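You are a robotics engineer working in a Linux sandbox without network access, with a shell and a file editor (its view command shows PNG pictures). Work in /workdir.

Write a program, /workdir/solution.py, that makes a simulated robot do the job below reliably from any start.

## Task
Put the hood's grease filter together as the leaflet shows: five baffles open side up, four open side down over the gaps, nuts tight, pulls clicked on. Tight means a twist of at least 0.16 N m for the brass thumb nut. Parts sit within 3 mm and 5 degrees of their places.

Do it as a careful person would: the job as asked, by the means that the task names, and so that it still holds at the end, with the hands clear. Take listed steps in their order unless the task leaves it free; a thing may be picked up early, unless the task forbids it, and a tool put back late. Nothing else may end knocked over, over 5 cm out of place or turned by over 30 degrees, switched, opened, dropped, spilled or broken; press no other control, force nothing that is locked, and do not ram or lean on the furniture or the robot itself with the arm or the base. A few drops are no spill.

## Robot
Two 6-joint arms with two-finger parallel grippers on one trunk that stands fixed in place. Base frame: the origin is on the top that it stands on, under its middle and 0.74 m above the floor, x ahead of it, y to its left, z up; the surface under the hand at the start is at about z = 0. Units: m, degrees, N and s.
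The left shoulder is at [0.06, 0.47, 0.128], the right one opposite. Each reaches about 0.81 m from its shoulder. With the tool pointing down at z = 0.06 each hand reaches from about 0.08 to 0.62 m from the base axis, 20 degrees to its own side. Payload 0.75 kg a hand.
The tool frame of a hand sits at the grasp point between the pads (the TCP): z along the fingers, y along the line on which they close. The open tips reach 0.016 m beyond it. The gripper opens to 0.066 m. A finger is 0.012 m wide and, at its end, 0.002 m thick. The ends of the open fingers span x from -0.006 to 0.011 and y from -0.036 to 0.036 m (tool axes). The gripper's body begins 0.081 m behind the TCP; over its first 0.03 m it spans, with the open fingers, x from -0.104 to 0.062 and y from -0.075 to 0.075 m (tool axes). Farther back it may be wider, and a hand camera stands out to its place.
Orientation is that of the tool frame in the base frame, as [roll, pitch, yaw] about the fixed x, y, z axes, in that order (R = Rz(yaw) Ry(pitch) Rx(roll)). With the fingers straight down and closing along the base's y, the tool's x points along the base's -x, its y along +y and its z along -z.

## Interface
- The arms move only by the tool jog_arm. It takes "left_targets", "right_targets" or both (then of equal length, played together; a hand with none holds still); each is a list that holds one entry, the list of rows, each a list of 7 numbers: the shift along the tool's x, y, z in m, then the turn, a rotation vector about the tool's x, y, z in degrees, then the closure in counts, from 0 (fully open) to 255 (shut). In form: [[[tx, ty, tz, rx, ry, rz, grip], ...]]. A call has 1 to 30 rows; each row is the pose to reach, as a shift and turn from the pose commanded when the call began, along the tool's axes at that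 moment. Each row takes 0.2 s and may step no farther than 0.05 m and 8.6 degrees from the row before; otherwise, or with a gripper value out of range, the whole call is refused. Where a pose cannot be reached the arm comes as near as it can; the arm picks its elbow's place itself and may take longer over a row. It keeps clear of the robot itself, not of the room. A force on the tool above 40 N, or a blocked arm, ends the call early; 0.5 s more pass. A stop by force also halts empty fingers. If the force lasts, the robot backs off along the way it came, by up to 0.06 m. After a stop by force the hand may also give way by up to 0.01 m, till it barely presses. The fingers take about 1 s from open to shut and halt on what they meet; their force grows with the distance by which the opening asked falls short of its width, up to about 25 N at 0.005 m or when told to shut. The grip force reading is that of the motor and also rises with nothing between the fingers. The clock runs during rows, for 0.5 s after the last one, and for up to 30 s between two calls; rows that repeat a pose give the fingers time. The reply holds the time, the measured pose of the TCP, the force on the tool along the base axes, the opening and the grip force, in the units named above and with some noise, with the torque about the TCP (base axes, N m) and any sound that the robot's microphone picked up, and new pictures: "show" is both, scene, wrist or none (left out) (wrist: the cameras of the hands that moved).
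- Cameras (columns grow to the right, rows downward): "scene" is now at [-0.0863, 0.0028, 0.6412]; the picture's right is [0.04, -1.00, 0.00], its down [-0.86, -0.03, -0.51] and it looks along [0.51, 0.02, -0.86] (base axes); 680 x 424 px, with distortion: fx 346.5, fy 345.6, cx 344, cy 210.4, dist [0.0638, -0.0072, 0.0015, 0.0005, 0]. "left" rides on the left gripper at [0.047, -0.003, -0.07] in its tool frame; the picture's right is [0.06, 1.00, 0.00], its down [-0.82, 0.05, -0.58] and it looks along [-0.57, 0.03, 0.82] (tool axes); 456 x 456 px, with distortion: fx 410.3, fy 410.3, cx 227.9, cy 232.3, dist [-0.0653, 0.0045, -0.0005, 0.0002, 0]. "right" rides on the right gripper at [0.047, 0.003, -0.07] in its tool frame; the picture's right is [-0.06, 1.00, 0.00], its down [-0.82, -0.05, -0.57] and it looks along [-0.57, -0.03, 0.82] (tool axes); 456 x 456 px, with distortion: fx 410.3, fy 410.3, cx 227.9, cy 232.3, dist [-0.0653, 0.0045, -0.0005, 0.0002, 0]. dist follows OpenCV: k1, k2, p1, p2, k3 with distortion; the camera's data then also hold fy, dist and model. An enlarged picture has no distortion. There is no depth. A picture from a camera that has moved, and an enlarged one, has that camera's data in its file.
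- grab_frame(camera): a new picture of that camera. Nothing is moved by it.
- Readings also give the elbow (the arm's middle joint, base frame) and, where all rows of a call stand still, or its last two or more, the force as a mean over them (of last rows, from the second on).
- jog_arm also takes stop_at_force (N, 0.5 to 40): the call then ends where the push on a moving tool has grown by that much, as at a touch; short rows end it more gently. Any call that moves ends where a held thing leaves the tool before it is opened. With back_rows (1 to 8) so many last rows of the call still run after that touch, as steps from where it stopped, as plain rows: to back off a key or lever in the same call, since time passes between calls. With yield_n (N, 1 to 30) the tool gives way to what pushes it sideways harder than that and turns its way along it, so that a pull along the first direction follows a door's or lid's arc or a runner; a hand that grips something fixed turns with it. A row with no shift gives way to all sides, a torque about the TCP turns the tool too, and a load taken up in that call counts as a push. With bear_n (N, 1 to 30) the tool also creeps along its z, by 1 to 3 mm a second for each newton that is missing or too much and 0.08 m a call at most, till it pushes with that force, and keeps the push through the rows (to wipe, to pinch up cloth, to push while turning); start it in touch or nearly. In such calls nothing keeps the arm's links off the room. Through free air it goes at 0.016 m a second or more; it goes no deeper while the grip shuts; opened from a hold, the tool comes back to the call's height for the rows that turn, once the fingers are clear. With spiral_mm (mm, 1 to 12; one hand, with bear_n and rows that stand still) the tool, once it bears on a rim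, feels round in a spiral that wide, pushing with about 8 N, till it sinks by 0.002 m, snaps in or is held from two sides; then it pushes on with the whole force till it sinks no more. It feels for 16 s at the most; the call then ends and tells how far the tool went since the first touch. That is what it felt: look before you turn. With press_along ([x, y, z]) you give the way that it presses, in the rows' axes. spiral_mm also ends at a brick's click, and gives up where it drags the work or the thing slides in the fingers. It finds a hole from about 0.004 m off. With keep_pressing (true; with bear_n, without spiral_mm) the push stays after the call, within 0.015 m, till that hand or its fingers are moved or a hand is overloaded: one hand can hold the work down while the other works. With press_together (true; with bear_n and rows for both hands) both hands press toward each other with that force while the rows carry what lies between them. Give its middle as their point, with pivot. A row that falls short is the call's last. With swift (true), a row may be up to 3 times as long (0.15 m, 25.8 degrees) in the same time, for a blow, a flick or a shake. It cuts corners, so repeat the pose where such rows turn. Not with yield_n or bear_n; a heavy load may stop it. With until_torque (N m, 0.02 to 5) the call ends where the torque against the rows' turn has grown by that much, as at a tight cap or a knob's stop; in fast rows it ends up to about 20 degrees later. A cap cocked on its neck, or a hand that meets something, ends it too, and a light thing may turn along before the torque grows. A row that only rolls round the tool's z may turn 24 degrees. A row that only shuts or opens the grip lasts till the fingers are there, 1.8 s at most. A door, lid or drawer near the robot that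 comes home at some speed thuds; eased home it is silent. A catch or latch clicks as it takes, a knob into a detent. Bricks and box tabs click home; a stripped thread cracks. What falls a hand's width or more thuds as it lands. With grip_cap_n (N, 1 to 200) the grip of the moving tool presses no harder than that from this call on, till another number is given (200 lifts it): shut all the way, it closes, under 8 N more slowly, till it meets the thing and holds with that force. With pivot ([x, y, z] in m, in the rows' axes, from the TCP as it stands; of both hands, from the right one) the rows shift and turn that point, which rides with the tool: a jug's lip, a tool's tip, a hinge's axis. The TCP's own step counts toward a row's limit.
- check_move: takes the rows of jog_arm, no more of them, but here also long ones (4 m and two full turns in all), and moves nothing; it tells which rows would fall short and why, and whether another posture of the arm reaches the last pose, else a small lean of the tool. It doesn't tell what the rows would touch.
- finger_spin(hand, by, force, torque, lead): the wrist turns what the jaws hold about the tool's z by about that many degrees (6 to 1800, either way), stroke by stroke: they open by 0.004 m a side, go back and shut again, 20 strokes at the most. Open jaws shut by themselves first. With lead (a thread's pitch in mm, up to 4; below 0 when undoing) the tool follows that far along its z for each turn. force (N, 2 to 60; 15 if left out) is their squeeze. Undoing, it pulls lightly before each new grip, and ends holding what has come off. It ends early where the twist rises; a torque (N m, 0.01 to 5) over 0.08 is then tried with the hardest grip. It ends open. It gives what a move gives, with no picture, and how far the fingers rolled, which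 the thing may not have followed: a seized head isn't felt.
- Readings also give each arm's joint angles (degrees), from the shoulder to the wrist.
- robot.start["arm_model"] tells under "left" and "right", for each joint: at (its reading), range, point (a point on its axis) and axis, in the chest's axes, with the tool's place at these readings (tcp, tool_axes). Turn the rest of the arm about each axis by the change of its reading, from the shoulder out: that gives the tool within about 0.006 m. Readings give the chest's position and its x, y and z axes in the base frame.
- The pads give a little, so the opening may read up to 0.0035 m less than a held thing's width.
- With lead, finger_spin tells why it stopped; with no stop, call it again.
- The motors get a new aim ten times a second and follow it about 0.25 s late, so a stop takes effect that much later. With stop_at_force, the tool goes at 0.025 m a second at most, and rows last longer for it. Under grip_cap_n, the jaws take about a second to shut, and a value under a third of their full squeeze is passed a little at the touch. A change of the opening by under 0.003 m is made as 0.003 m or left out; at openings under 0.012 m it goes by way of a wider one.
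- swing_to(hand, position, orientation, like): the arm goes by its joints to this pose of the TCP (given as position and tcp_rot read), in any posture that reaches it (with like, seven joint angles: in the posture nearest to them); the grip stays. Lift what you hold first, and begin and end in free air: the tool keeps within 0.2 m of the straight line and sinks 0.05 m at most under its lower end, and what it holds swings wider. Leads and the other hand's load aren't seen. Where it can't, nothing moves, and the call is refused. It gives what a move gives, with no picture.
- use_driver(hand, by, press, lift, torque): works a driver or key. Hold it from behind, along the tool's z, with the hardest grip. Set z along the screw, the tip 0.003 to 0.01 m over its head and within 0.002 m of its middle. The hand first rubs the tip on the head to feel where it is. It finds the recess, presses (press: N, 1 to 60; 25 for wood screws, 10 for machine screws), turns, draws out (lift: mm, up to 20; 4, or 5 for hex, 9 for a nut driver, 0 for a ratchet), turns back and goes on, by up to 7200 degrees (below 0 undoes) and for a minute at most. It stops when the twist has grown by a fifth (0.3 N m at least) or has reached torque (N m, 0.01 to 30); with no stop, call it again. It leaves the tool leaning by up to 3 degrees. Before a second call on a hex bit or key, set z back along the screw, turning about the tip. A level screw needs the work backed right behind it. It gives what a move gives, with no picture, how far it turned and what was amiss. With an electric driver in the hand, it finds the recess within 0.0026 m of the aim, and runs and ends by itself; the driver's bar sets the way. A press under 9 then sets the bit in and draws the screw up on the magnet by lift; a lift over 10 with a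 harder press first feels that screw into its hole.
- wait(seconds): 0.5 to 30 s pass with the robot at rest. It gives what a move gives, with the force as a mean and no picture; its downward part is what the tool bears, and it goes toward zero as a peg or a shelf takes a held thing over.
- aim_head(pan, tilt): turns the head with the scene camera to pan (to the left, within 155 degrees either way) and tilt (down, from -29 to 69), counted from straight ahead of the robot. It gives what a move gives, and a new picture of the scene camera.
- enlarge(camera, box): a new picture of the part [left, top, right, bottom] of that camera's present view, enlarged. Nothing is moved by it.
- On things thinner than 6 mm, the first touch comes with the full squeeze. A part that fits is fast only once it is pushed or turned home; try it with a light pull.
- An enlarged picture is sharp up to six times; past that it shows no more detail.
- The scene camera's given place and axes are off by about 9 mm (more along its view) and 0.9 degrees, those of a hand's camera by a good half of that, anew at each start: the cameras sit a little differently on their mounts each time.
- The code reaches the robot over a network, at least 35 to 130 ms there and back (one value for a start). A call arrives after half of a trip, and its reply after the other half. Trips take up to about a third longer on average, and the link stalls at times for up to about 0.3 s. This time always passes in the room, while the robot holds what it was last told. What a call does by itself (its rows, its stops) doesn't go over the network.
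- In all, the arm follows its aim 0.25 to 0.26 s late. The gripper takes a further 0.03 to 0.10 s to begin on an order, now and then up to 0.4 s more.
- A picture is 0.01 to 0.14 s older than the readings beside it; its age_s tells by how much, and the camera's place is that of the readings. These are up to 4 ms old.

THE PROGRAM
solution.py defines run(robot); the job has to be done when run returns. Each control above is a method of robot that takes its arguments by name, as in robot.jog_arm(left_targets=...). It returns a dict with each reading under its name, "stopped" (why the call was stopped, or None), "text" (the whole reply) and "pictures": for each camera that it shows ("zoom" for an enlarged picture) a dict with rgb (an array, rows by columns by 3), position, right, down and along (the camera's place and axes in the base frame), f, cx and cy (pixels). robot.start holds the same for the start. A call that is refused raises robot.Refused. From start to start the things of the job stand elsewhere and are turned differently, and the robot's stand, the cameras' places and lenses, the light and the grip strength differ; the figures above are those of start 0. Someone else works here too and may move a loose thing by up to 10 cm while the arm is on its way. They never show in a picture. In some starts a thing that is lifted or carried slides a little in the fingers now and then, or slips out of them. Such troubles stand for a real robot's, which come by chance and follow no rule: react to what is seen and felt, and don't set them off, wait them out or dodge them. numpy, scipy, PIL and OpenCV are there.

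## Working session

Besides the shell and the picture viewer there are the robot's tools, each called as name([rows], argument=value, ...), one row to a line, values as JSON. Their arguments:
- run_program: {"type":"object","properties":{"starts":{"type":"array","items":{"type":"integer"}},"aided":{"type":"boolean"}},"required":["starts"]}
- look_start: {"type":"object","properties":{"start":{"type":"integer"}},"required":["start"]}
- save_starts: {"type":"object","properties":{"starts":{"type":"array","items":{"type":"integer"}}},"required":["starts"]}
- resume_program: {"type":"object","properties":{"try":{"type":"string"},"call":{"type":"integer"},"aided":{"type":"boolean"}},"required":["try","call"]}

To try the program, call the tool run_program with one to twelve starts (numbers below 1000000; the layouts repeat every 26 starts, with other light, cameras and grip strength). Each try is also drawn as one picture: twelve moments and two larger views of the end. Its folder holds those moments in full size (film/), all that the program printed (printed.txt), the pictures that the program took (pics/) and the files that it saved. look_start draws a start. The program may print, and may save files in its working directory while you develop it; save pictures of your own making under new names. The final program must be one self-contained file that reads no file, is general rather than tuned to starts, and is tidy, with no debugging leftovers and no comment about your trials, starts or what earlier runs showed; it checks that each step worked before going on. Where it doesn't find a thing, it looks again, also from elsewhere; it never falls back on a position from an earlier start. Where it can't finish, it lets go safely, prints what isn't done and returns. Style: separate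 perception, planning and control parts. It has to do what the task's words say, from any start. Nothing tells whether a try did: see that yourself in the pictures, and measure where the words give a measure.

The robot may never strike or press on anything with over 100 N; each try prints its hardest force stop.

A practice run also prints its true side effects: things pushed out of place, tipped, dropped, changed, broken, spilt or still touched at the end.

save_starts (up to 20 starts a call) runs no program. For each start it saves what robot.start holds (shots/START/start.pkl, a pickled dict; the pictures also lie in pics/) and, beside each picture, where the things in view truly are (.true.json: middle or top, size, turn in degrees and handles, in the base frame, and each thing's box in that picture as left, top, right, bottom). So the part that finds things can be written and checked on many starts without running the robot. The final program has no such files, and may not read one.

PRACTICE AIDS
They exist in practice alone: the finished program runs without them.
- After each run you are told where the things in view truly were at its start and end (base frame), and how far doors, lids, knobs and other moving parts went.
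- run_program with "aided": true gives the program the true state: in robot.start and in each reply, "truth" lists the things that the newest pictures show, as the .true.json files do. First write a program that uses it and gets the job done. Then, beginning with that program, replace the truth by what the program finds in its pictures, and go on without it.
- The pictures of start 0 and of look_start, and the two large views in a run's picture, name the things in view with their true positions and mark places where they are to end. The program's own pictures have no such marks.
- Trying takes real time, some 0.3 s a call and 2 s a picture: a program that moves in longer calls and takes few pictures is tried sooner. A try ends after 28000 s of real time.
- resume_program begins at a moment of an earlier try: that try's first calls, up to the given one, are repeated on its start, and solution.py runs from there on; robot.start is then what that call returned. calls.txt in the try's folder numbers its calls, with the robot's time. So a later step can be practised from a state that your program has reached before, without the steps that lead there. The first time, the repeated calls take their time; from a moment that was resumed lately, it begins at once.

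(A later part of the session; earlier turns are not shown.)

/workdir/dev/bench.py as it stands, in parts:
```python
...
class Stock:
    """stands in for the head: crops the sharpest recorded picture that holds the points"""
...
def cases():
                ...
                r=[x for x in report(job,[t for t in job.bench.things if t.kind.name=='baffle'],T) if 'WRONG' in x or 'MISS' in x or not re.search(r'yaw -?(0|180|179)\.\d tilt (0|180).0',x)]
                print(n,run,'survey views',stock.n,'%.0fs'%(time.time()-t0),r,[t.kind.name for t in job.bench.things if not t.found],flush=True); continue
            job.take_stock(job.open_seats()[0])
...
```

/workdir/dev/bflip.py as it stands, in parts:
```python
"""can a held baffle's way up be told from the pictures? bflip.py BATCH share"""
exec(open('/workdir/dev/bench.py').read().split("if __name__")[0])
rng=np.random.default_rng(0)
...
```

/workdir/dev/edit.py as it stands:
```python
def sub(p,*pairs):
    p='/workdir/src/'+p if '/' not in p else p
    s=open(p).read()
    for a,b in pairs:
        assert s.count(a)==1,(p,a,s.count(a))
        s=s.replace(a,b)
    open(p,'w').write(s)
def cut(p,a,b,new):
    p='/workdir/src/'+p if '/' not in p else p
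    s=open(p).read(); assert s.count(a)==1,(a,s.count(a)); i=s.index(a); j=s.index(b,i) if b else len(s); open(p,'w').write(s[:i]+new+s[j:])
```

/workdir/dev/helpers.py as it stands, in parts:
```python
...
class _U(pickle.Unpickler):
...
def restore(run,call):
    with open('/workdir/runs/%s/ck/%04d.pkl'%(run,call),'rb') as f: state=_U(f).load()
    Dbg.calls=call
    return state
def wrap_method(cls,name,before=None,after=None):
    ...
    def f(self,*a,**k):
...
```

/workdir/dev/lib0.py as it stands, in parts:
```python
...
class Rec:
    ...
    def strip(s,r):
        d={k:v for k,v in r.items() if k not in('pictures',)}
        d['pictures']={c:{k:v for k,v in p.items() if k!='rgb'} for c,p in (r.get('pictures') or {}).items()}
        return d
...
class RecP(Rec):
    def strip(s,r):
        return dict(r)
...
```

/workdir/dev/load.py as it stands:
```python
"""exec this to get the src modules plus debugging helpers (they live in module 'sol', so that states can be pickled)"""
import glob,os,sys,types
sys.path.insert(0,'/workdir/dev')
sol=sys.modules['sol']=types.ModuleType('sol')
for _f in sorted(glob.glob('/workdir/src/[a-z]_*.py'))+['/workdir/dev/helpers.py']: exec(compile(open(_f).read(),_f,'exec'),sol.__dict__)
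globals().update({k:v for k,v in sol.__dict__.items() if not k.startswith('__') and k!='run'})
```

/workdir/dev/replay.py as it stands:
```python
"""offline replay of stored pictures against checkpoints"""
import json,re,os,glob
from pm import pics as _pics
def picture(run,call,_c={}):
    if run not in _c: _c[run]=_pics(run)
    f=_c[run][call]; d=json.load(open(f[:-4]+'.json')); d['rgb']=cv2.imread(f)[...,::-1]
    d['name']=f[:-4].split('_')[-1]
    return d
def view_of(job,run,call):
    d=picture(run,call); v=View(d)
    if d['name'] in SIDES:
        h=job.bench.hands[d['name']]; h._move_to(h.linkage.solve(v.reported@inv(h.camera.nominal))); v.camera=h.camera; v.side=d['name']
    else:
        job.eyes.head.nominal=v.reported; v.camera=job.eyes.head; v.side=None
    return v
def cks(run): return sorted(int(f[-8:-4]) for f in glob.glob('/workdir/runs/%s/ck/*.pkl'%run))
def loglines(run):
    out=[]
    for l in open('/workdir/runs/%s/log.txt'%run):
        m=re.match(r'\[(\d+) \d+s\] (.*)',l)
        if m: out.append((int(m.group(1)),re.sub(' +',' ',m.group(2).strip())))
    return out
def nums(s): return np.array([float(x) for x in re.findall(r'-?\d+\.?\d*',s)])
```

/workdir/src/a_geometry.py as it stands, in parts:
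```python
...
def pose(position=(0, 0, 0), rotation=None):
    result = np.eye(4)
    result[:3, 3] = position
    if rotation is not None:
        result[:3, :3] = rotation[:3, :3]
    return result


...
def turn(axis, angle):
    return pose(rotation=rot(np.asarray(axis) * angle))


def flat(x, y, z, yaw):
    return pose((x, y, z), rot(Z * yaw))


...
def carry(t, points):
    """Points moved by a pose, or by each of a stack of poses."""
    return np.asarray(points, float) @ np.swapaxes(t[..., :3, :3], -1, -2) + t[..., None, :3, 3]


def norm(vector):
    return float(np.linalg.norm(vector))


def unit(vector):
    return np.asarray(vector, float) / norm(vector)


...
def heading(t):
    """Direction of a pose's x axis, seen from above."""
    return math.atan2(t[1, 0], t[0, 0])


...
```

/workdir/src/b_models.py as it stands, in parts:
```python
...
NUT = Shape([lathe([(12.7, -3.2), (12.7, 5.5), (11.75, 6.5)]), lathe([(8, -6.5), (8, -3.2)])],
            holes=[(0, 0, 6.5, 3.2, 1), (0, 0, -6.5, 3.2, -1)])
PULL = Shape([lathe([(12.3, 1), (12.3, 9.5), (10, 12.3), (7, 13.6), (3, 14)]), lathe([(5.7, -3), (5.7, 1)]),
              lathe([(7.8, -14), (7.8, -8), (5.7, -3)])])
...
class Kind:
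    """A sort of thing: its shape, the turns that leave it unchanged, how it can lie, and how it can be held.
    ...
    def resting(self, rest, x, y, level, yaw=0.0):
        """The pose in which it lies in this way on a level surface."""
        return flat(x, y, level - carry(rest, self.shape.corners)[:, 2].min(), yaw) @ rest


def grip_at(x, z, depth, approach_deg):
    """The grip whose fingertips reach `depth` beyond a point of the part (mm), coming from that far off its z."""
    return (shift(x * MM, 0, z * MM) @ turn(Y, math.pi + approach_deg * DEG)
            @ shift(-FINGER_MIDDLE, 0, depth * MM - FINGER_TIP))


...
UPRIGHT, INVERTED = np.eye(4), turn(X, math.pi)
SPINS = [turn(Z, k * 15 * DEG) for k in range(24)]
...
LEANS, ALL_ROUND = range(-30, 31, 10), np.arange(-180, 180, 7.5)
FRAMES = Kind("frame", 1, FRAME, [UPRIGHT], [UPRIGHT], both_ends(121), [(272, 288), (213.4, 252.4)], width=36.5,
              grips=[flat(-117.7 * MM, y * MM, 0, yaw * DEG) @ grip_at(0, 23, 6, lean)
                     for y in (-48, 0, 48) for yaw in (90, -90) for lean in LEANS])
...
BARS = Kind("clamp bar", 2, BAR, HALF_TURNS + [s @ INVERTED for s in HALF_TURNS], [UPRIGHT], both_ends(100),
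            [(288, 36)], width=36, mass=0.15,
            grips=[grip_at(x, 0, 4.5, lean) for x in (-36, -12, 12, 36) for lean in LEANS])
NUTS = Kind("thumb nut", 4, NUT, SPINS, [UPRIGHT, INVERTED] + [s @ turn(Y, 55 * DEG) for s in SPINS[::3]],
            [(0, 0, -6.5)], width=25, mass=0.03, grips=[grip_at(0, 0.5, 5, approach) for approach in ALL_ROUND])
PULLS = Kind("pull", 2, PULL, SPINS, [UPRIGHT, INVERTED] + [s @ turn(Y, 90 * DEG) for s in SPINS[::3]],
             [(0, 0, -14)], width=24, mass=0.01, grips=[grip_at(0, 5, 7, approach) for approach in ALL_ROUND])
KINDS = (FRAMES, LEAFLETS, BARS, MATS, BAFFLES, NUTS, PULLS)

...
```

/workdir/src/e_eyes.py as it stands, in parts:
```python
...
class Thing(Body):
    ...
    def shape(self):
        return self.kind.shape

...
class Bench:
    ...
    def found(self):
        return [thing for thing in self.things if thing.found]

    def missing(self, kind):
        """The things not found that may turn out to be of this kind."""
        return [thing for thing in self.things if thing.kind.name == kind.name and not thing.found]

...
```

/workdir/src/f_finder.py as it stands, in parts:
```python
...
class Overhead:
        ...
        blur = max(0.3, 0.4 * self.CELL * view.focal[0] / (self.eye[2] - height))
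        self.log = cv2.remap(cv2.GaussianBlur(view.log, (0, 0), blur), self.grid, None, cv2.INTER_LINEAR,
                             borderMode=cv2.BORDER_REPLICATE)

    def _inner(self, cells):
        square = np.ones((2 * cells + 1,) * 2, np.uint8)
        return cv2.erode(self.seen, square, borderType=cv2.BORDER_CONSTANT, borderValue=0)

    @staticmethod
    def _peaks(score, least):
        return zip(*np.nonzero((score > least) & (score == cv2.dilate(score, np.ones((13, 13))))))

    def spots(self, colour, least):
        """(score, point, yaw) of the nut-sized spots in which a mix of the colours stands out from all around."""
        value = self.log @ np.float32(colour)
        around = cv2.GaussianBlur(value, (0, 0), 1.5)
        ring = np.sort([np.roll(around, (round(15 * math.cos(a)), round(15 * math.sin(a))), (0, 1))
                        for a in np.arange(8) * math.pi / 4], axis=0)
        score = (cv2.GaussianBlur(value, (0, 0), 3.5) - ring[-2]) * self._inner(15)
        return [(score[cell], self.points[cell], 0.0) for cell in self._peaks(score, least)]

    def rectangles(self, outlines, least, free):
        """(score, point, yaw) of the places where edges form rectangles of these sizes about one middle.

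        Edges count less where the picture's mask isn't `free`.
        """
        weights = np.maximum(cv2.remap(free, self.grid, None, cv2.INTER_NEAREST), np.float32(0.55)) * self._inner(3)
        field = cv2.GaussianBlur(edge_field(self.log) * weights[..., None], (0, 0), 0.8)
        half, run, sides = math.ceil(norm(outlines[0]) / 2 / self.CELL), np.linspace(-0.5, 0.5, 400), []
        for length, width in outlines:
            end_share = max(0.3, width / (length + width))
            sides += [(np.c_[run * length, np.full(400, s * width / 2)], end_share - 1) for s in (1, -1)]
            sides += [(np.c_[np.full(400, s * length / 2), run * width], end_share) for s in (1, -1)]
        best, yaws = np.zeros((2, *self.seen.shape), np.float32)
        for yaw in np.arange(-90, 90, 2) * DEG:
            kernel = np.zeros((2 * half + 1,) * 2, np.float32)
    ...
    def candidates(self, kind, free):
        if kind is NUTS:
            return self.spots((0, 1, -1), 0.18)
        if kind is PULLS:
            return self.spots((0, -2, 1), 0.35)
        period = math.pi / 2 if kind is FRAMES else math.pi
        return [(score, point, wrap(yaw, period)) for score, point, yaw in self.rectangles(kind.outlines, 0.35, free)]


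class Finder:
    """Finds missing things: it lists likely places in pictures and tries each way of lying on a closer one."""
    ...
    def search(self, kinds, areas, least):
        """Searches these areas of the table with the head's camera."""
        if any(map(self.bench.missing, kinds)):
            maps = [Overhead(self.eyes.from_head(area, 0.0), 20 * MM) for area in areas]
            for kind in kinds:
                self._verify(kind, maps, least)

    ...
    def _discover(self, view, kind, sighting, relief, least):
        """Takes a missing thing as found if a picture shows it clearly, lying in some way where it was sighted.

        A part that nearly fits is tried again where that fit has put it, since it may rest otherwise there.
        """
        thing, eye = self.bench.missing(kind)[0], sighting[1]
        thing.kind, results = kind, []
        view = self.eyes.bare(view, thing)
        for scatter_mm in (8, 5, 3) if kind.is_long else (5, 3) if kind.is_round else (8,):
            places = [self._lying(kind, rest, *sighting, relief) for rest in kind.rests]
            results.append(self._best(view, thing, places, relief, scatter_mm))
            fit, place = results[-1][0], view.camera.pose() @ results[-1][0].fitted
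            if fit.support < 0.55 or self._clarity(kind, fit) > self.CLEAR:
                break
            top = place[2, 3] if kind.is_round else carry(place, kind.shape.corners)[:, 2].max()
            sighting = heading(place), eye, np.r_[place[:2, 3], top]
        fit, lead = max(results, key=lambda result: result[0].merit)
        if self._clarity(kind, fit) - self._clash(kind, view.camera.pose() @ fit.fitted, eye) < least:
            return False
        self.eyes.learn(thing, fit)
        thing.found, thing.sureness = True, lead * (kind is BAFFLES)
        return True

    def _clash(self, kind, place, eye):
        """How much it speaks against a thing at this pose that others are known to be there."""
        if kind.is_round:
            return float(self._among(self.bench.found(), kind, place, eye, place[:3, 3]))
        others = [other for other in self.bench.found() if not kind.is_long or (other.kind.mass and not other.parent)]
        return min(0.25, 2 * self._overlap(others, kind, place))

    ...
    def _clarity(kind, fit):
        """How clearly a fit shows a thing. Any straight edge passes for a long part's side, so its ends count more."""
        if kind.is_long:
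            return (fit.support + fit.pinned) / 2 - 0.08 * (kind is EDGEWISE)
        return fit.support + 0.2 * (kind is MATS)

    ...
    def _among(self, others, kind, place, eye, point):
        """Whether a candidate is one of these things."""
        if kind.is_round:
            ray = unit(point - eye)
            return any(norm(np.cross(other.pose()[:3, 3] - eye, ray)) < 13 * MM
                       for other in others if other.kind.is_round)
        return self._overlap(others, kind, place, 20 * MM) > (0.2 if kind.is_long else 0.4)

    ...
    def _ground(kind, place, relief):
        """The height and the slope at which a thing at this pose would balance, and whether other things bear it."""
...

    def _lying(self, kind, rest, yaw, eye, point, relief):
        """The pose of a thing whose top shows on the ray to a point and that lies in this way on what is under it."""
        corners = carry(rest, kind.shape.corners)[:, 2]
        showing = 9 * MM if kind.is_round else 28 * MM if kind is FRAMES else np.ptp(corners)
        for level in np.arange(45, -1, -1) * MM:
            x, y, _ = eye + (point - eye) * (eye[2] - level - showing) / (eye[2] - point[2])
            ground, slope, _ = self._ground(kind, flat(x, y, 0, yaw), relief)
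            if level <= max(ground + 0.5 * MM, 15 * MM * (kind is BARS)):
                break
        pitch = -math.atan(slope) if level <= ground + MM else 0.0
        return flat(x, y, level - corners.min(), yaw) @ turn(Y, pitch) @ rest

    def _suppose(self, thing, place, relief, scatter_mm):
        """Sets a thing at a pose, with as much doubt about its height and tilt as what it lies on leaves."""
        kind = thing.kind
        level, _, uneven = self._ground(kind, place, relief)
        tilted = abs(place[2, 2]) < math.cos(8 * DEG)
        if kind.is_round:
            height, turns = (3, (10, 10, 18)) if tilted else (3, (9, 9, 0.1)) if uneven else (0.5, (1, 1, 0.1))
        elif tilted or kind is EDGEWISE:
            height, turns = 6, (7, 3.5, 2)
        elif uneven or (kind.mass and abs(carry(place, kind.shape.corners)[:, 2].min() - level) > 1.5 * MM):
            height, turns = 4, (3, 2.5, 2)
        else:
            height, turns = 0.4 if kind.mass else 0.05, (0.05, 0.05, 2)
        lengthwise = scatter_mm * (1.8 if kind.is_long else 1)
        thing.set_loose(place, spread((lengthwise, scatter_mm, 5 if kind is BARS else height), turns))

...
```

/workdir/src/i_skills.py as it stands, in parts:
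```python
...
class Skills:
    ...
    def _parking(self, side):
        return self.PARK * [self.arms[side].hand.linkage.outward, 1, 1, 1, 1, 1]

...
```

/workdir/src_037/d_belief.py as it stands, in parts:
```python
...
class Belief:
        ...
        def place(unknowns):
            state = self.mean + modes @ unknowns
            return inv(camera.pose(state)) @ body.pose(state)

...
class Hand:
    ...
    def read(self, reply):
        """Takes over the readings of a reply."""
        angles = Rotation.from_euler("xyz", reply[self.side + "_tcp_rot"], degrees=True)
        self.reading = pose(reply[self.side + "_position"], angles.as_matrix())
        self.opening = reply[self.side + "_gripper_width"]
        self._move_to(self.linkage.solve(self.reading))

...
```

View /workdir/a.png

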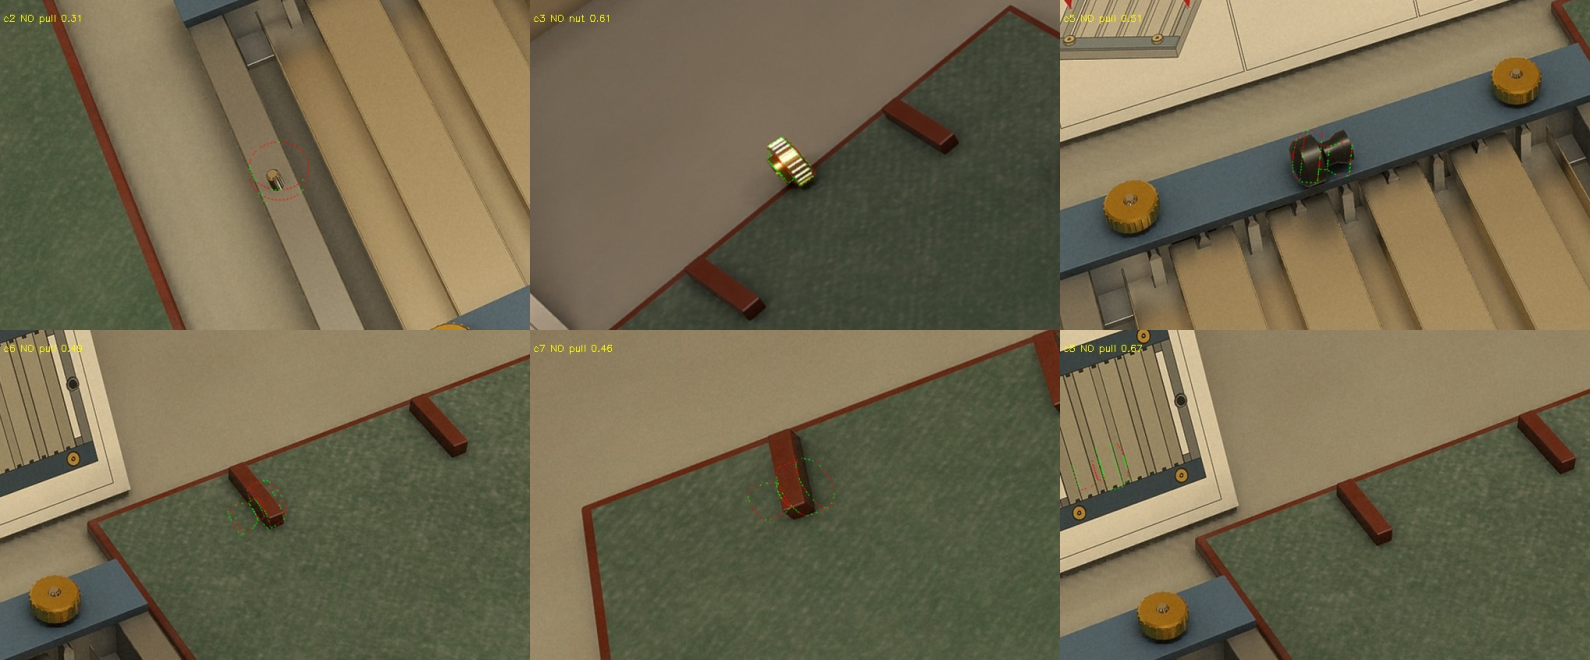

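```bash
cd /workdir/dev; cat > /tmp/x.py <<'E'
from edit import *
sub('f_finder.py',
('self.spots((0, -2, 1), 0.35)','self.spots((-0.6, -1.4, 1), 0.3)'),
('''        thing, eye = self.bench.missing(kind)[0], sighting[1]
''','''        thing, (_, eye, point) = self.bench.missing(kind)[0], sighting
'''),
('''            if fit.support < 0.55 or self._clarity(kind, fit) > self.CLEAR:
                break
            top = place[2, 3] if kind.is_round else carry(place, kind.shape.corners)[:, 2].max()
            sighting = heading(place), eye, np.r_[place[:2, 3], top]
''','''            if fit.support < 0.55 or self._clarity(kind, fit) > self.CLEAR:
                break
            sighting = heading(place), eye, self._mark(kind, place)
'''),
('view.camera.pose() @ fit.fitted, eye) < least','view.camera.pose() @ fit.fitted, eye, point) < least'),
('''    def _clash(self, kind, place, eye):
        """How much it speaks against a thing at this pose that others are known to be there."""
        if kind.is_round:
            return float(self._among(self.bench.found(), kind, place, eye, place[:3, 3]))
''','''    def _clash(self, kind, place, eye, point):
        """How much speaks against a thing at this pose: others are there, or a round one is off the spot sighted."""
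        if kind.is_round:
            strayed = norm(np.cross(self._mark(kind, place) - eye, unit(point - eye))) > 9 * MM
            return float(strayed or self._among(self.bench.found(), kind, place, eye, place[:3, 3]))
'''))
cut('f_finder.py','    def _lying(','    def _suppose(','''    @staticmethod
    def _mark(kind, place):
        """The point by which a thing at this pose shows on a map: a round part's bulk, or else its top's middle."""
        if kind.is_round:
            return carry(place, [Z * (5 if kind is PULLS else 1) * MM])[0]
        return np.r_[place[:2, 3], 28 * MM if kind is FRAMES else carry(place, kind.shape.corners)[:, 2].max()]

    def _lying(self, kind, rest, yaw, eye, point, relief):
        """The pose of a thing that shows on the ray to a point and that lies in this way on what is under it."""
        lowest = kind.resting(rest, 0, 0, 0, yaw)
        mark = self._mark(kind, lowest)
        for level in np.arange(45, -1, -1) * MM:
            x, y, _ = eye + (point - eye) * (eye[2] - level - mark[2]) / (eye[2] - point[2]) - mark
            ground, slope, _ = self._ground(kind, flat(x, y, 0, yaw), relief)
            if level <= max(ground + 0.5 * MM, 15 * MM * (kind is BARS)):
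                break
        pitch = -math.atan(slope) if level <= ground + MM else 0.0
        return flat(x, y, level + lowest[2, 3], yaw) @ turn(Y, pitch) @ rest

''')
sub('b_models.py',('''NUTS = Kind("thumb nut", 4, NUT, SPINS, [UPRIGHT, INVERTED] + [s @ turn(Y, 55 * DEG) for s in SPINS[::3]],
            [(0, 0, -6.5)], width=25, mass=0.03, grips=[grip_at(0, 0.5, 5, approach) for approach in ALL_ROUND])
PULLS = Kind("pull", 2, PULL, SPINS, [UPRIGHT, INVERTED] + [s @ turn(Y, 90 * DEG) for s in SPINS[::3]],
             [(0, 0, -14)], width=24, mass=0.01, grips=[grip_at(0, 5, 7, approach) for approach in ALL_ROUND])
''','''LEANING, LYING = ([spin @ turn(Y, tilt * DEG) for spin in SPINS[::3]] for tilt in (55, 90))
NUTS = Kind("thumb nut", 4, NUT, SPINS, [UPRIGHT, INVERTED, *LEANING, *LYING], [(0, 0, -6.5)], width=25, mass=0.03,
            grips=[grip_at(0, 0.5, 5, approach) for approach in ALL_ROUND])
PULLS = Kind("pull", 2, PULL, SPINS, [UPRIGHT, INVERTED, *LYING], [(0, 0, -14)], width=24, mass=0.01,
             grips=[grip_at(0, 5, 7, approach) for approach in ALL_ROUND])
'''))
sub('/workdir/dev/bench.py',('''r,[t.kind.name for t in job.bench.things if not t.found],flush=True); continue''','''r,[t.kind.name for t in job.bench.things if not t.found],[t.kind.name[-4:]+P(t.pose()) for t in job.bench.things if t.found and t.kind.is_round and t.pose()[2,2]<0.99],flush=True); continue'''))
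E
PYTHONPATH=. python3 /tmp/x.py; python3 bench.py nut pull -s 2>&1 | cut -c1-250;  python3 bench.py 8 9 16 27 28 -v 2>&1 | grep "cands" | cut -c1-200
```

```text
     NO 0.62 mb nut 0.62/0.65 e92 m22 l5 (531 -263 13.1 yaw -103.8 tilt 86.5)
1 035_start119 446 nut views 3 2s MISSING
2 035_start119 470 nut views 3 1s (253 -319 15.5 yaw 0.0 tilt 179.4)
     ok 0.78 mb nut 0.78/0.85 e96 m37 l20 (290 -420 6.4 yaw 0.0 tilt 1.0)
4 035_start121 488 nut views 5 2s (290 -420 6.4 yaw 0.0 tilt 1.0)
     ok 0.73 pull 0.73/0.77 e79 m27 l6 (440 -145 47.5 yaw -82.5 tilt 94.0)
8 037_start131 911 pull views 5 2s (440 -145 47.5 yaw -82.5 tilt 94.0) err [-1. -1.  1.] tilt 94/90 ok
     NO 0.90 pull 0.90/0.91 e65 m29 l18 (296 -54 20.7 yaw -0.3 tilt 10.4)
9 037_start131 970 pull views 5 1s MISSING
15 037_start134 842 nut views 3 1s (113 -346 6.4 yaw 0.0 tilt 0.2) err [ 1. -1. -1.] tilt 0/0 ok
     NO 0.62 pull 0.62/0.61 e96 m17 l4 (349 -196 13.6 yaw -0.3 tilt 159.3)
16 037_start134 1015 pull views 4 1s MISSING
17 037_start134 the frame isn't where it was
     ok 0.72 pull 0.72/0.79 e82 m26 l12 (418 -186 13.2 yaw 54.6 tilt 96.3)
18 037_start134 1519 pull views 3 1s (418 -186 13.2 yaw 54.6 tilt 96.3) err [1. 1. 1.] tilt 96/90 ok
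22 037_start137 726 nut views 3 1s (358 -372 15.5 yaw 0.0 tilt 0.5) err [-1. -4. -1.] tilt 1/0 ok
23 037_start137 743 nut views 5 1s (358 -445 15.5 yaw 0.0 tilt 0.7) err [-2. -4. -1.] tilt 1/0 ok
24 037_start137 762 nut views 3 1s (419 -282 15.5 yaw 0.0 tilt 179.3) err [60. 86. -1.] tilt 179/0 WRONG
25 037_start137 989 nut views 4 1s (359 -444 15.5 yaw 0.0 tilt 0.6) err [-1. -4. -1.] tilt 1/0 ok
26 037_start137 1006 nut views 4 1s (355 -444 15.5 yaw 0.0 tilt 0.7) err [-2. -4. -1.] tilt 1/0 ok
     NO 0.95 pull 0.95/0.95 e72 m33 l13 (397 -405 23.1 yaw 0.0 tilt 1.8)
27 037_start137 1291 pull views 5 2s MISSING
     ok 0.75 pull 0.75/0.78 e103 m38 l19 (200 -94 14.0 yaw 0.0 tilt 179.4)
28 037_start137 1325 pull views 3 1s (200 -94 14.0 yaw 0.0 tilt 179.4) err [-1. -2.  0.] tilt 179/180 ok
[3 0s]   cands pull 0.62(616 -158 0) 0.61(592 -195 0) 0.54(559 -278 0) 0.52(600 -180 0) 0.52(565 -264 0) 0.50(454 -150 0) 0.43(715 72 0) 0.35(256 -272 0) 0.32(712 6 0)
[3 0s]   cands pull 0.54(288 -54 0) 0.38(256 -270 0)
[3 0s]   cands pull 0.83(507 -305 0) 0.62(349 -197 0) 0.61(510 -194 0) 0.54(510 -176 0) 0.46(511 -149 0) 0.43(510 -209 0)
[2 0s]   cands pull 0.88(393 -401 0) 0.47(223 -602 0) 0.46(222 -618 0) 0.45(562 -176 0)
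[2 0s]   cands pull 0.58(366 -131 0) 0.53(192 -92 0)
```

```bash
cd /workdir/dev; (python3 bench.py 46 47 48 49 50 51 52 53 54 55 -s > /tmp/s1.txt 2>&1 &  python3 bench.py 56 57 58 59 60 61 62 63 64 65 -s > /tmp/s2.txt 2>&1; wait); cat /tmp/s1.txt /tmp/s2.txt | grep -v "NO 0.5" | cut -c1-260
```

```text
Still running in the background as job /tmp/bash_jobs.1000/945686054ea8 (pid 15545).
```

```bash
cat /tmp/s1.txt /tmp/s2.txt | grep -v "NO 0.5" | cut -c1-260; top -bn1 | head -12; nproc
```

```text
     NO 0.78 pull 0.78/0.83 e118 m41 l3 (392 -356 25.1 yaw 55.6 tilt 89.3)
     NO 0.74 pull 0.74/0.66 e103 m28 l13 (567 -102 36.5 yaw -99.4 tilt 97.3)
     NO 0.61 pull 0.61/0.64 e116 m26 l1 (559 -74 47.0 yaw 96.8 tilt 91.4)
     NO 0.64 pull 0.64/0.58 e125 m30 l5 (558 -101 45.8 yaw 107.5 tilt 97.2)
     NO 0.63 pull 0.63/0.55 e119 m25 l13 (558 -48 37.4 yaw 0.1 tilt 173.2)
     NO 0.64 pull 0.64/0.63 e114 m27 l12 (224 513 21.1 yaw -67.0 tilt 96.2)
46 035_start110 survey views 51 109s [] ['pull'] []
     ok 0.71 baffle 0.71/0.71 e110 m37 l14 (136 -194 6.8 yaw 68.8 tilt 0.0)
     NO 0.94 pull 0.94/0.93 e70 m32 l13 (372 -466 14.3 yaw 0.0 tilt 1.7)
     NO 0.96 pull 0.96/0.95 e68 m32 l13 (405 -349 23.0 yaw 0.0 tilt 1.8)
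     NO 0.60 pull 0.60/0.57 e81 m9 l4 (575 -46 34.4 yaw 29.4 tilt 90.6)
47 035_start112 survey views 48 112s ['(137 -194 7.0 yaw 68.8 tilt 0.0)'] ['pull'] []
     ok 0.79 baffle 0.73/0.85 e131 m45 l30 (331 81 16.1 yaw 0.3 tilt 0.0)
     NO 0.93 pull 0.93/0.92 e69 m25 l13 (587 -656 14.5 yaw 0.0 tilt 1.3)
     NO 0.94 pull 0.94/0.96 e71 m30 l0 (399 -548 23.3 yaw 0.1 tilt 1.6)
48 035_start113 survey views 45 97s ['(386 438 6.9 yaw 16.0 tilt 0.0)'] ['thumb nut', 'pull'] []
     NO 0.61 baffle 0.70/0.53 e61 m14 l7 (448 -274 14.6 yaw 89.5 tilt 40.9)
     NO 0.65 baffle 0.73/0.57 e58 m12 l0 (459 -201 17.5 yaw 88.9 tilt 130.7)
     NO 0.60 baffle 0.67/0.54 e89 m18 l12 (454 422 19.6 yaw 88.6 tilt 130.1)
     ok 0.77 baffle 0.71/0.83 e126 m41 l8 (325 395 15.8 yaw -0.0 tilt 0.0)
     NO 0.66 pull 0.66/0.63 e100 m27 l12 (193 -347 11.2 yaw -16.7 tilt 95.8)
     NO 0.96 pull 0.96/0.97 e71 m34 l13 (395 -345 23.1 yaw 0.1 tilt 1.9)
     NO 0.69 pull 0.69/0.65 e88 m20 l10 (210 -116 16.4 yaw -9.3 tilt 63.3)
     NO 0.60 pull 0.60/0.48 e121 m24 l16 (556 -37 35.8 yaw -0.5 tilt 167.6)
49 035_start114 survey views 44 118s ['(158 -213 6.9 yaw 88.8 tilt 0.0)'] ['pull', 'pull'] []
     ok 0.76 baffle 0.81/0.70 e84 m30 l10 (459 384 20.2 yaw 89.4 tilt 47.4)
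     ok 0.78 baffle 0.71/0.85 e130 m43 l28 (330 -185 16.1 yaw -0.3 tilt 0.0)
     ok 0.71 mb nut 0.71/0.73 e98 m32 l16 (89 -67 6.2 yaw -0.0 tilt 0.3)
     NO 0.68 pull 0.68/0.68 e113 m31 l11 (264 -469 13.8 yaw -0.0 tilt 179.5)
     NO 0.94 pull 0.94/0.94 e70 m32 l0 (396 -350 23.1 yaw 0.0 tilt 1.7)
50 035_start116 survey views 35 69s ['(459 385 19.6 yaw 89.5 tilt 47.5)'] ['pull', 'pull'] []
     ok 0.78 baffle 0.69/0.88 e129 m39 l30 (329 -185 16.1 yaw -0.6 tilt 0.0)
     NO 0.66 baffle 0.78/0.54 e88 m29 l18 (460 -211 16.6 yaw 88.7 tilt 47.9)
     ok 0.77 baffle 0.74/0.80 e120 m43 l15 (331 392 15.7 yaw -0.1 tilt 0.0)
     ok 0.78 mb nut 0.78/0.76 e90 m35 l21 (321 -474 6.4 yaw 0.0 tilt 0.9)
     NO 0.94 pull 0.94/0.93 e65 m25 l17 (395 -350 23.4 yaw 0.1 tilt 1.6)
51 035_start119 survey views 47 107s [] ['pull'] []
     ok 0.95 mat 0.75/0.94 e99 m36 l36 (374 403 -0.1 yaw 0.4 tilt 0.0)
     NO 0.63 baffle 0.70/0.55 e74 m18 l5 (468 431 20.1 yaw 90.3 tilt 131.2)
     NO 0.91 pull 0.91/0.90 e67 m29 l14 (227 -440 14.2 yaw 0.1 tilt 1.6)
     NO 0.96 pull 0.96/0.97 e72 m33 l10 (405 -352 23.3 yaw -0.1 tilt 1.7)
52 035_start120 survey views 47 86s [] ['pull'] []
     ok 0.90 mat 0.70/0.94 e99 m32 l32 (376 400 0.0 yaw -0.1 tilt 0.0)
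     ok 0.77 baffle 0.68/0.86 e129 m39 l7 (339 -189 16.3 yaw -0.1 tilt 0.0)
     ok 0.79 baffle 0.71/0.88 e103 m33 l22 (338 -133 16.3 yaw -0.1 tilt 179.9)
     NO 0.66 baffle 0.68/0.64 e86 m23 l16 (487 349 17.0 yaw 90.2 tilt 0.1)
     ok 0.78 baffle 0.81/0.75 e93 m40 l24 (338 -302 16.2 yaw -0.0 tilt 180.0)
     ok 0.77 baffle 0.81/0.73 e93 m40 l20 (336 519 16.0 yaw 0.2 tilt 180.0)
     ok 0.77 baffle 0.70/0.84 e127 m41 l23 (336 392 15.8 yaw 0.1 tilt 0.0)
     ok 0.72 baffle 0.77/0.67 e98 m39 l8 (336 460 16.0 yaw 0.2 tilt 180.0)
     ok 0.79 mb nut 0.79/0.85 e94 m38 l19 (300 -428 6.4 yaw -0.0 tilt 0.7)
     NO 0.95 pull 0.95/0.95 e65 m29 l17 (310 -380 23.2 yaw 0.0 tilt 1.7)
     NO 0.96 pull 0.96/0.97 e69 m31 l10 (405 -354 23.1 yaw 0.0 tilt 1.8)
53 035_start121 survey views 42 136s [] ['pull', 'pull'] []
     ok 0.90 mat 0.70/0.92 e98 m30 l30 (324 -306 0.7 yaw 0.2 tilt 0.1)
     NO 0.70 baffle 0.75/0.64 e79 m15 l7 (413 357 19.0 yaw 90.6 tilt 129.9)
     ok 0.70 baffle 0.74/0.66 e86 m24 l10 (415 301 17.6 yaw 90.5 tilt 130.1)
     NO 0.94 pull 0.94/0.93 e74 m32 l6 (525 -358 14.1 yaw -0.0 tilt 1.7)
     NO 0.96 pull 0.96/0.95 e68 m30 l6 (354 -400 23.1 yaw 0.1 tilt 1.7)
     NO 0.60 pull 0.60/0.60 e92 m18 l12 (445 -154 10.4 yaw -58.5 tilt 79.8)
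     NO 0.67 pull 0.67/0.62 e80 m18 l10 (171 -346 11.2 yaw -1.0 tilt 62.9)
56 035_start127 survey views 39 84s ['(414 301 18.0 yaw 90.5 tilt 130.1)'] [] []
     NO 0.61 baffle 0.67/0.55 e92 m18 l10 (460 421 16.2 yaw 87.1 tilt 130.1)
     NO 0.63 baffle 0.69/0.58 e89 m23 l16 (463 -206 15.9 yaw 87.5 tilt 42.5)
     NO 0.86 pull 0.86/0.82 e71 m25 l4 (600 -260 14.1 yaw 0.0 tilt 1.5)
     NO 0.95 pull 0.95/0.95 e70 m32 l8 (397 -348 23.0 yaw -0.0 tilt 1.8)
     NO 0.64 pull 0.64/0.59 e82 m15 l12 (210 332 12.9 yaw 0.6 tilt 60.6)
57 035_start129 survey views 47 103s [] ['pull'] []
     ok 0.79 baffle 0.79/0.79 e126 m52 l38 (332 189 15.8 yaw 0.2 tilt 0.0)
     NO 0.63 baffle 0.74/0.51 e86 m18 l14 (457 206 22.0 yaw 90.9 tilt 47.6)
     NO 0.90 pull 0.90/0.84 e73 m29 l0 (290 -661 14.1 yaw 0.1 tilt 1.8)
     NO 0.92 pull 0.92/0.91 e74 m29 l7 (399 -555 23.2 yaw 0.1 tilt 1.7)
     NO 0.65 pull 0.65/0.60 e84 m22 l12 (562 -298 44.4 yaw -80.6 tilt 96.3)
     NO 0.62 pull 0.62/0.66 e86 m19 l8 (224 -509 21.6 yaw 17.3 tilt 105.2)
58 037_start131 survey views 45 94s ['(330 73 18.8 yaw 0.2 tilt 1.2) err [-0. -6.  3.] tilt 1/0 ok'] ['thumb nut', 'pull'] [' nut(211 -568 12.5 yaw 175.3 tilt 57.2)']
     NO 0.97 pull 0.97/0.98 e68 m30 l4 (344 -447 23.3 yaw -0.0 tilt 1.7)
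     NO 0.93 pull 0.93/0.93 e67 m30 l7 (517 -314 14.3 yaw -0.1 tilt 1.8)
59 037_start134 survey views 39 64s [] [] []
     NO 0.70 baffle 0.81/0.58 e87 m31 l12 (459 348 19.8 yaw 91.0 tilt 48.0)
     ok 0.79 mb nut 0.79/0.79 e89 m36 l21 (258 -486 6.4 yaw 0.0 tilt 0.8)
     NO 0.95 pull 0.95/0.99 e68 m29 l7 (503 -507 14.2 yaw 0.0 tilt 1.7)
     NO 0.95 pull 0.95/0.95 e69 m30 l11 (395 -404 23.1 yaw 0.0 tilt 1.7)
60 037_start137 survey views 45 86s [] ['pull'] []
     ok 0.78 baffle 0.84/0.72 e90 m40 l7 (330 264 16.4 yaw 0.5 tilt 179.9)
     NO 0.94 pull 0.94/0.97 e69 m27 l2 (587 -647 14.4 yaw 0.0 tilt 1.4)
     NO 0.95 pull 0.95/0.96 e69 m37 l26 (401 -542 23.0 yaw -52.9 tilt 1.8)
61 037_start139 survey views 44 78s ['(382 442 7.0 yaw 16.1 tilt 0.0) err [-6.  4. -0.] tilt 0/0 ok'] ['thumb nut', 'pull'] []
     NO 0.93 pull 0.93/0.90 e72 m33 l30 (375 -452 14.2 yaw 0.1 tilt 1.9)
     NO 0.97 pull 0.97/0.98 e68 m34 l18 (395 -349 23.3 yaw 0.0 tilt 1.7)
     NO 0.61 pull 0.61/0.56 e113 m22 l0 (558 -79 43.1 yaw 51.9 tilt 94.5)
     NO 0.62 pull 0.62/0.58 e117 m26 l5 (559 -81 44.2 yaw -104.4 tilt 102.2)
     NO 0.68 pull 0.68/0.60 e116 m34 l16 (560 -65 44.9 yaw -50.9 tilt 92.1)
62 037_start141 survey views 47 93s ['(288 -178 16.1 yaw 1.7 tilt 0.0) err [-2.  0.  0.] tilt 0/0 ok'] ['pull'] []
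     NO 0.62 baffle 0.75/0.48 e83 m24 l16 (463 -210 15.6 yaw 88.4 tilt 47.2)
     ok 0.79 baffle 0.80/0.79 e65 m16 l5 (467 353 14.1 yaw 90.5 tilt 130.7)
     ok 0.78 mb nut 0.78/0.79 e98 m38 l17 (90 -70 6.1 yaw 0.0 tilt 0.3)
     ok 0.71 pull 0.71/0.74 e118 m35 l11 (265 -472 14.0 yaw -0.0 tilt 178.7)
     NO 0.96 pull 0.96/0.95 e71 m33 l0 (397 -354 23.0 yaw -0.0 tilt 1.9)
     NO 0.60 pull 0.60/0.56 e102 m21 l13 (239 -107 17.8 yaw -75.7 tilt 82.1)
     NO 0.71 pull 0.71/0.67 e108 m26 l16 (213 324 19.4 yaw -7.2 tilt 66.2)
63 037_start142 survey views 45 86s ['(467 353 13.9 yaw 90.5 tilt 130.6) err [ 97. -42.   5.] tilt 131/0 WRONG'] ['pull'] ['pull(265 -473 13.9 yaw 0.0 tilt 178.7)']
     ok 0.79 baffle 0.70/0.89 e128 m41 l25 (321 -174 16.1 yaw -0.1 tilt 0.0)
     ok 0.72 pull 0.72/0.74 e113 m35 l17 (209 -437 13.8 yaw -0.1 tilt 179.1)
     NO 0.93 pull 0.93/0.93 e71 m30 l4 (390 -340 23.2 yaw 0.0 tilt 1.7)
     NO 0.66 pull 0.66/0.64 e94 m25 l20 (237 -95 13.2 yaw -95.7 tilt 83.3)
     NO 0.69 pull 0.69/0.61 e71 m19 l12 (206 -284 14.1 yaw -1.0 tilt 68.1)
64 037_start151 survey views 51 110s ['(584 412 6.8 yaw -82.4 tilt 0.0) err [-1. -4. -0.] tilt 0/0 ok'] ['pull'] ['pull(209 -437 13.9 yaw 0.0 tilt 179.1)']
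     ok 0.75 baffle 0.75/0.76 e79 m28 l17 (461 -203 15.9 yaw 87.9 tilt 31.3)
     NO 0.69 baffle 0.70/0.68 e68 m8 l1 (453 418 18.4 yaw 87.0 tilt 132.0)
     NO 0.75 pull 0.75/0.75 e115 m37 l2 (589 -257 15.8 yaw -26.7 tilt 82.2)
     NO 0.97 pull 0.97/0.98 e71 m35 l7 (388 -345 23.2 yaw 0.1 tilt 1.9)
     NO 0.65 pull 0.65/0.60 e102 m25 l20 (486 239 11.9 yaw 88.9 tilt 73.3)
     NO 0.66 pull 0.66/0.62 e115 m24 l20 (204 -285 20.1 yaw -1.8 tilt 63.9)
65 037_start155 survey views 46 88s ['(462 -204 16.5 yaw 88.1 tilt 31.5) err [132. -19.   1.] tilt 31/0 WRONG'] ['pull'] []
top - 06:50:04 up 13:34,  0 users,  load average: 4.89, 4.84, 3.45
Tasks: 86 total, 2 running, 84 sleep, 0 d-sleep, 0 stopped, 0 zombie
%Cpu(s): 95.3 us,  2.3 sy,  0.0 ni,  0.0 id,  0.0 wa,  0.0 hi,  0.0 si,  2.3 st 
MiB Mem :   3984.7 total,   1811.2 free,   1952.8 used,    489.9 buff/cache     
MiB Swap:      0.0 total,      0.0 free,      0.0 used.   2032.0 avail Mem 

  PID USER      PR  NI    VIRT    RES    SHR S  %CPU  %MEM     TIME+ COMMAND
15548 agent     20   0 2093940   1.6g  60484 R 190.0  40.1  14:57.02 python3.13
  440 root      20   0   37568  20152   5100 S   4.9   0.5   3:34.53 python3.13
    1 root      10 -10   69624  16124   9928 S   0.0   0.4   3:29.64 process_a+
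    2 root      20   0       0      0      0 S   0.0   0.0   0:00.01 kthreadd
    3 root      20   0       0      0      0 S   0.0   0.0   0:00.00 pool_work+
2
```

```bash
pkill -f bench.py; cd /workdir/dev; cat > /tmp/x.py <<'E'
from edit import *
sub('f_finder.py',
('''        """The point by which a thing at this pose shows on a map: a round part's bulk, or else its top's middle."""
        if kind.is_round:
            return carry(place, [Z * (5 if kind is PULLS else 1) * MM])[0]
        return np.r_[place[:2, 3], 28 * MM if kind is FRAMES else carry(place, kind.shape.corners)[:, 2].max()]
''','''        """The point by which a thing at this pose shows on a map: a round part's bulk, or else its top's middle."""
        heights = carry(place, kind.shape.corners)[:, 2]
        if kind.is_round:
            return np.r_[place[:2, 3] + place[:2, 2] * 5 * MM * (kind is PULLS), heights.min() + 9 * MM]
        return np.r_[place[:2, 3], 28 * MM if kind is FRAMES else heights.max()]
'''))
E
PYTHONPATH=. python3 /tmp/x.py; head -5 load.py; cat > bround.py <<'E'
"""round parts only, on the recorded surveys: bround.py first step"""
exec(open('/workdir/dev/bench.py').read().split("if __name__")[0])
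cv2.setNumThreads(1)
C=cases(); out=[]
c0=Finder._clash
def clash(self,kind,place,eye,point):
    r=c0(self,kind,place,eye,point); s=max(S,key=lambda f:f.merit).support; S.clear()
    if s>0.58: out.append('%s%s %.2f d%.0f t%.0f'%('X'*int(r),kind.name[-4:].strip(),s,norm(np.cross(self._mark(kind,place)-eye,unit(point-eye)))*1000,math.acos(np.clip(place[2,2],-1,1))/DEG)+('(%.0f %.0f)'%(*place[:2,3]*1000,))*(s<0.8))
    return r
Finder._clash=clash; S=[]; wrap_method(Finder,'_best',after=lambda self,r,*a:S.append(r[0]))
for n,(run,ck,nxt,key) in list(enumerate(C))[int(sys.argv[1])::int(sys.argv[2])]:
    if key!='survey': continue
    job=restore(run,nxt); old=[t.pose() for t in job.bench.things if t.kind.is_round and t.found]
    for s in SIDES: job.bench.hands[s].joints=job.skills._parking(s)
    job.eyes.from_head=Stock(job,run,range(ck,nxt+1)); job.finder.refuted=[]
    for t in job.bench.things:
        if t.kind.is_round: t.found=False
    out.clear(); t0=time.time(); job.finder.search([NUTS,PULLS],Finder.TILES,0.7)
    new=[t.pose() for t in job.bench.things if t.kind.is_round and t.found]
    print(n,run[9:],'%.0fs'%(time.time()-t0),len(old),len(new),'DIFF'*any(min(norm(p[:3,3]-q[:3,3])*1000+20*norm(p[:3,2]-q[:3,2]) for q in new)>6 for p in old),' | '.join(out),flush=True)
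E
export OMP_NUM_THREADS=1 OPENBLAS_NUM_THREADS=1; (python3 bround.py 46 2 > /tmp/s1.txt 2>&1 &  python3 bround.py 47 2 > /tmp/s2.txt 2>&1; wait); cat /tmp/s1.txt /tmp/s2.txt | cut -c1-260
```

```text
"""exec this to get the src modules plus debugging helpers (they live in module 'sol', so that states can be pickled)"""
import glob,os,sys,types
sys.path.insert(0,'/workdir/dev')
sol=sys.modules['sol']=types.ModuleType('sol')
for _f in sorted(glob.glob('/workdir/src/[a-z]_*.py'))+['/workdir/dev/helpers.py']: exec(compile(open(_f).read(),_f,'exec'),sol.__dict__)
46 110 4s 6 6 DIFF nut 0.86 d1 t1 | nut 0.90 d3 t1 | nut 0.86 d4 t1 | nut 0.89 d1 t0 | pull 0.96 d6 t2 | pull 0.93 d3 t2
48 113 4s 5 5  nut 0.92 d2 t1 | nut 0.87 d1 t1 | nut 0.94 d0 t0 | pull 0.87 d5 t1 | pull 0.93 d6 t2
50 116 12s 5 5 DIFF nut 0.88 d2 t1 | nut 0.85 d3 t0 | nut 0.87 d1 t1 | nut 0.70 d2 t0(89 -66) | pull 0.68 d6 t179(264 -469) | pull 0.93 d5 t2
52 120 4s 6 6  nut 0.88 d4 t1 | nut 0.83 d5 t1 | nut 0.92 d5 t0 | nut 0.89 d5 t0 | pull 0.92 d6 t2 | pull 0.95 d7 t2
54 122 4s 6 6  nut 0.86 d1 t1 | nut 0.86 d1 t1 | nut 0.83 d1 t1 | nut 0.90 d1 t0 | pull 0.93 d3 t2 | pull 0.97 d6 t2
56 127 4s 6 6  nut 0.89 d2 t1 | nut 0.86 d2 t1 | nut 0.89 d2 t1 | nut 0.88 d4 t1 | pull 0.94 d5 t2 | pull 0.96 d5 t2
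58 131 4s 5 5  nut 0.89 d1 t1 | nut 0.98 d1 t0 | nut 0.81 d3 t57 | pull 0.90 d4 t2 | pull 0.92 d5 t2
60 137 4s 6 6  nut 0.87 d0 t1 | nut 0.85 d0 t1 | nut 0.79 d1 t1(256 -486) | nut 0.80 d2 t1 | pull 0.94 d5 t2 | pull 0.95 d4 t2
62 141 4s 6 6  nut 0.87 d1 t1 | nut 0.79 d1 t1(309 -498) | nut 0.86 d1 t1 | nut 0.93 d1 t0 | pull 0.92 d2 t2 | pull 0.97 d4 t2
64 151 5s 6 6 DIFF nut 0.85 d2 t1 | nut 0.88 d2 t1 | nut 0.86 d2 t1 | nut 0.83 d1 t1 | pull 0.72 d8 t179(208 -437) | pull 0.95 d5 t2
Traceback (most recent call last):
  File "/workdir/dev/bround.py", line 20, in <module>
    print(n,run[9:],'%.0fs'%(time.time()-t0),len(old),len(new),'DIFF'*any(min(norm(p[:3,3]-q[:3,3])*1000+20*norm(p[:3,2]-q[:3,2]) for q in new)>6 for p in old),' | '.join(out),flush=True)
                                                                      ~~~^^^^^^^^^^^^^^^^^^^^^^^^^^^^^^^^^^^^^^^^^^^^^^^^^^^^^^^^^^^^^^^^^^^^^^^^^^^^^^^^^^^^^^
  File "/workdir/dev/bround.py", line 20, in <genexpr>
    print(n,run[9:],'%.0fs'%(time.time()-t0),len(old),len(new),'DIFF'*any(min(norm(p[:3,3]-q[:3,3])*1000+20*norm(p[:3,2]-q[:3,2]) for q in new)>6 for p in old),' | '.join(out),flush=True)
                                                                          ~~~^^^^^^^^^^^^^^^^^^^^^^^^^^^^^^^^^^^^^^^^^^^^^^^^^^^^^^^^^^^^^^^^^^
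ValueError: min() iterable argument is empty
47 112 4s 6 6  nut 0.88 d5 t1 | nut 0.91 d3 t1 | nut 0.84 d4 t1 | nut 0.94 d4 t0 | pull 0.96 d5 t2 | pull 0.96 d5 t2
49 114 11s 5 5  nut 0.86 d2 t1 | nut 0.90 d1 t1 | nut 0.83 d2 t1 | nut 0.84 d3 t0 | pull 0.65 d3 t96(193 -346) | pull 0.96 d5 t2
51 119 7s 6 6  nut 0.87 d2 t1 | nut 0.79 d4 t1(322 -476) | nut 0.90 d0 t0 | nut 0.89 d1 t0 | pull 0.94 d5 t2 | Xpull 0.65 d15 t89(558 -80) | pull 0.87 d8 t2
53 121 4s 6 6  nut 0.85 d3 t1 | nut 0.79 d1 t1(300 -425) | nut 0.88 d1 t0 | nut 0.88 d5 t0 | pull 0.95 d5 t2 | pull 0.96 d5 t2
55 126 4s 5 5  nut 0.91 d0 t1 | nut 0.84 d1 t0 | nut 0.92 d1 t0 | pull 0.92 d4 t1 | pull 0.94 d7 t2
57 129 4s 6 6  nut 0.88 d3 t1 | nut 0.86 d5 t0 | nut 0.80 d2 t0 | nut 0.94 d3 t0 | pull 0.86 d6 t1 | pull 0.96 d7 t2
59 134 4s 6 6  nut 0.93 d3 t1 | nut 0.87 d2 t1 | nut 0.84 d3 t1 | nut 0.95 d2 t0 | pull 0.97 d5 t2 | pull 0.93 d4 t2
61 139 3s 5 5  nut 0.89 d2 t1 | nut 0.83 d1 t1 | nut 0.91 d1 t1 | pull 0.91 d3 t1 | pull 0.94 d7 t1
63 142 12s 5 5  nut 0.91 d3 t1 | nut 0.93 d3 t1 | nut 0.89 d4 t0 | nut 0.77 d4 t0(90 -69) | pull 0.63 d7 t179(264 -472) | pull 0.96 d5 t2 | Xpull 0.62 d9 t82(223 -105)
65 155 4s 6 6  nut 0.89 d3 t1 | nut 0.87 d4 t1 | nut 0.88 d3 t0 | nut 0.86 d8 t0 | pull 0.93 d3 t2 | pull 0.97 d4 t2
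```

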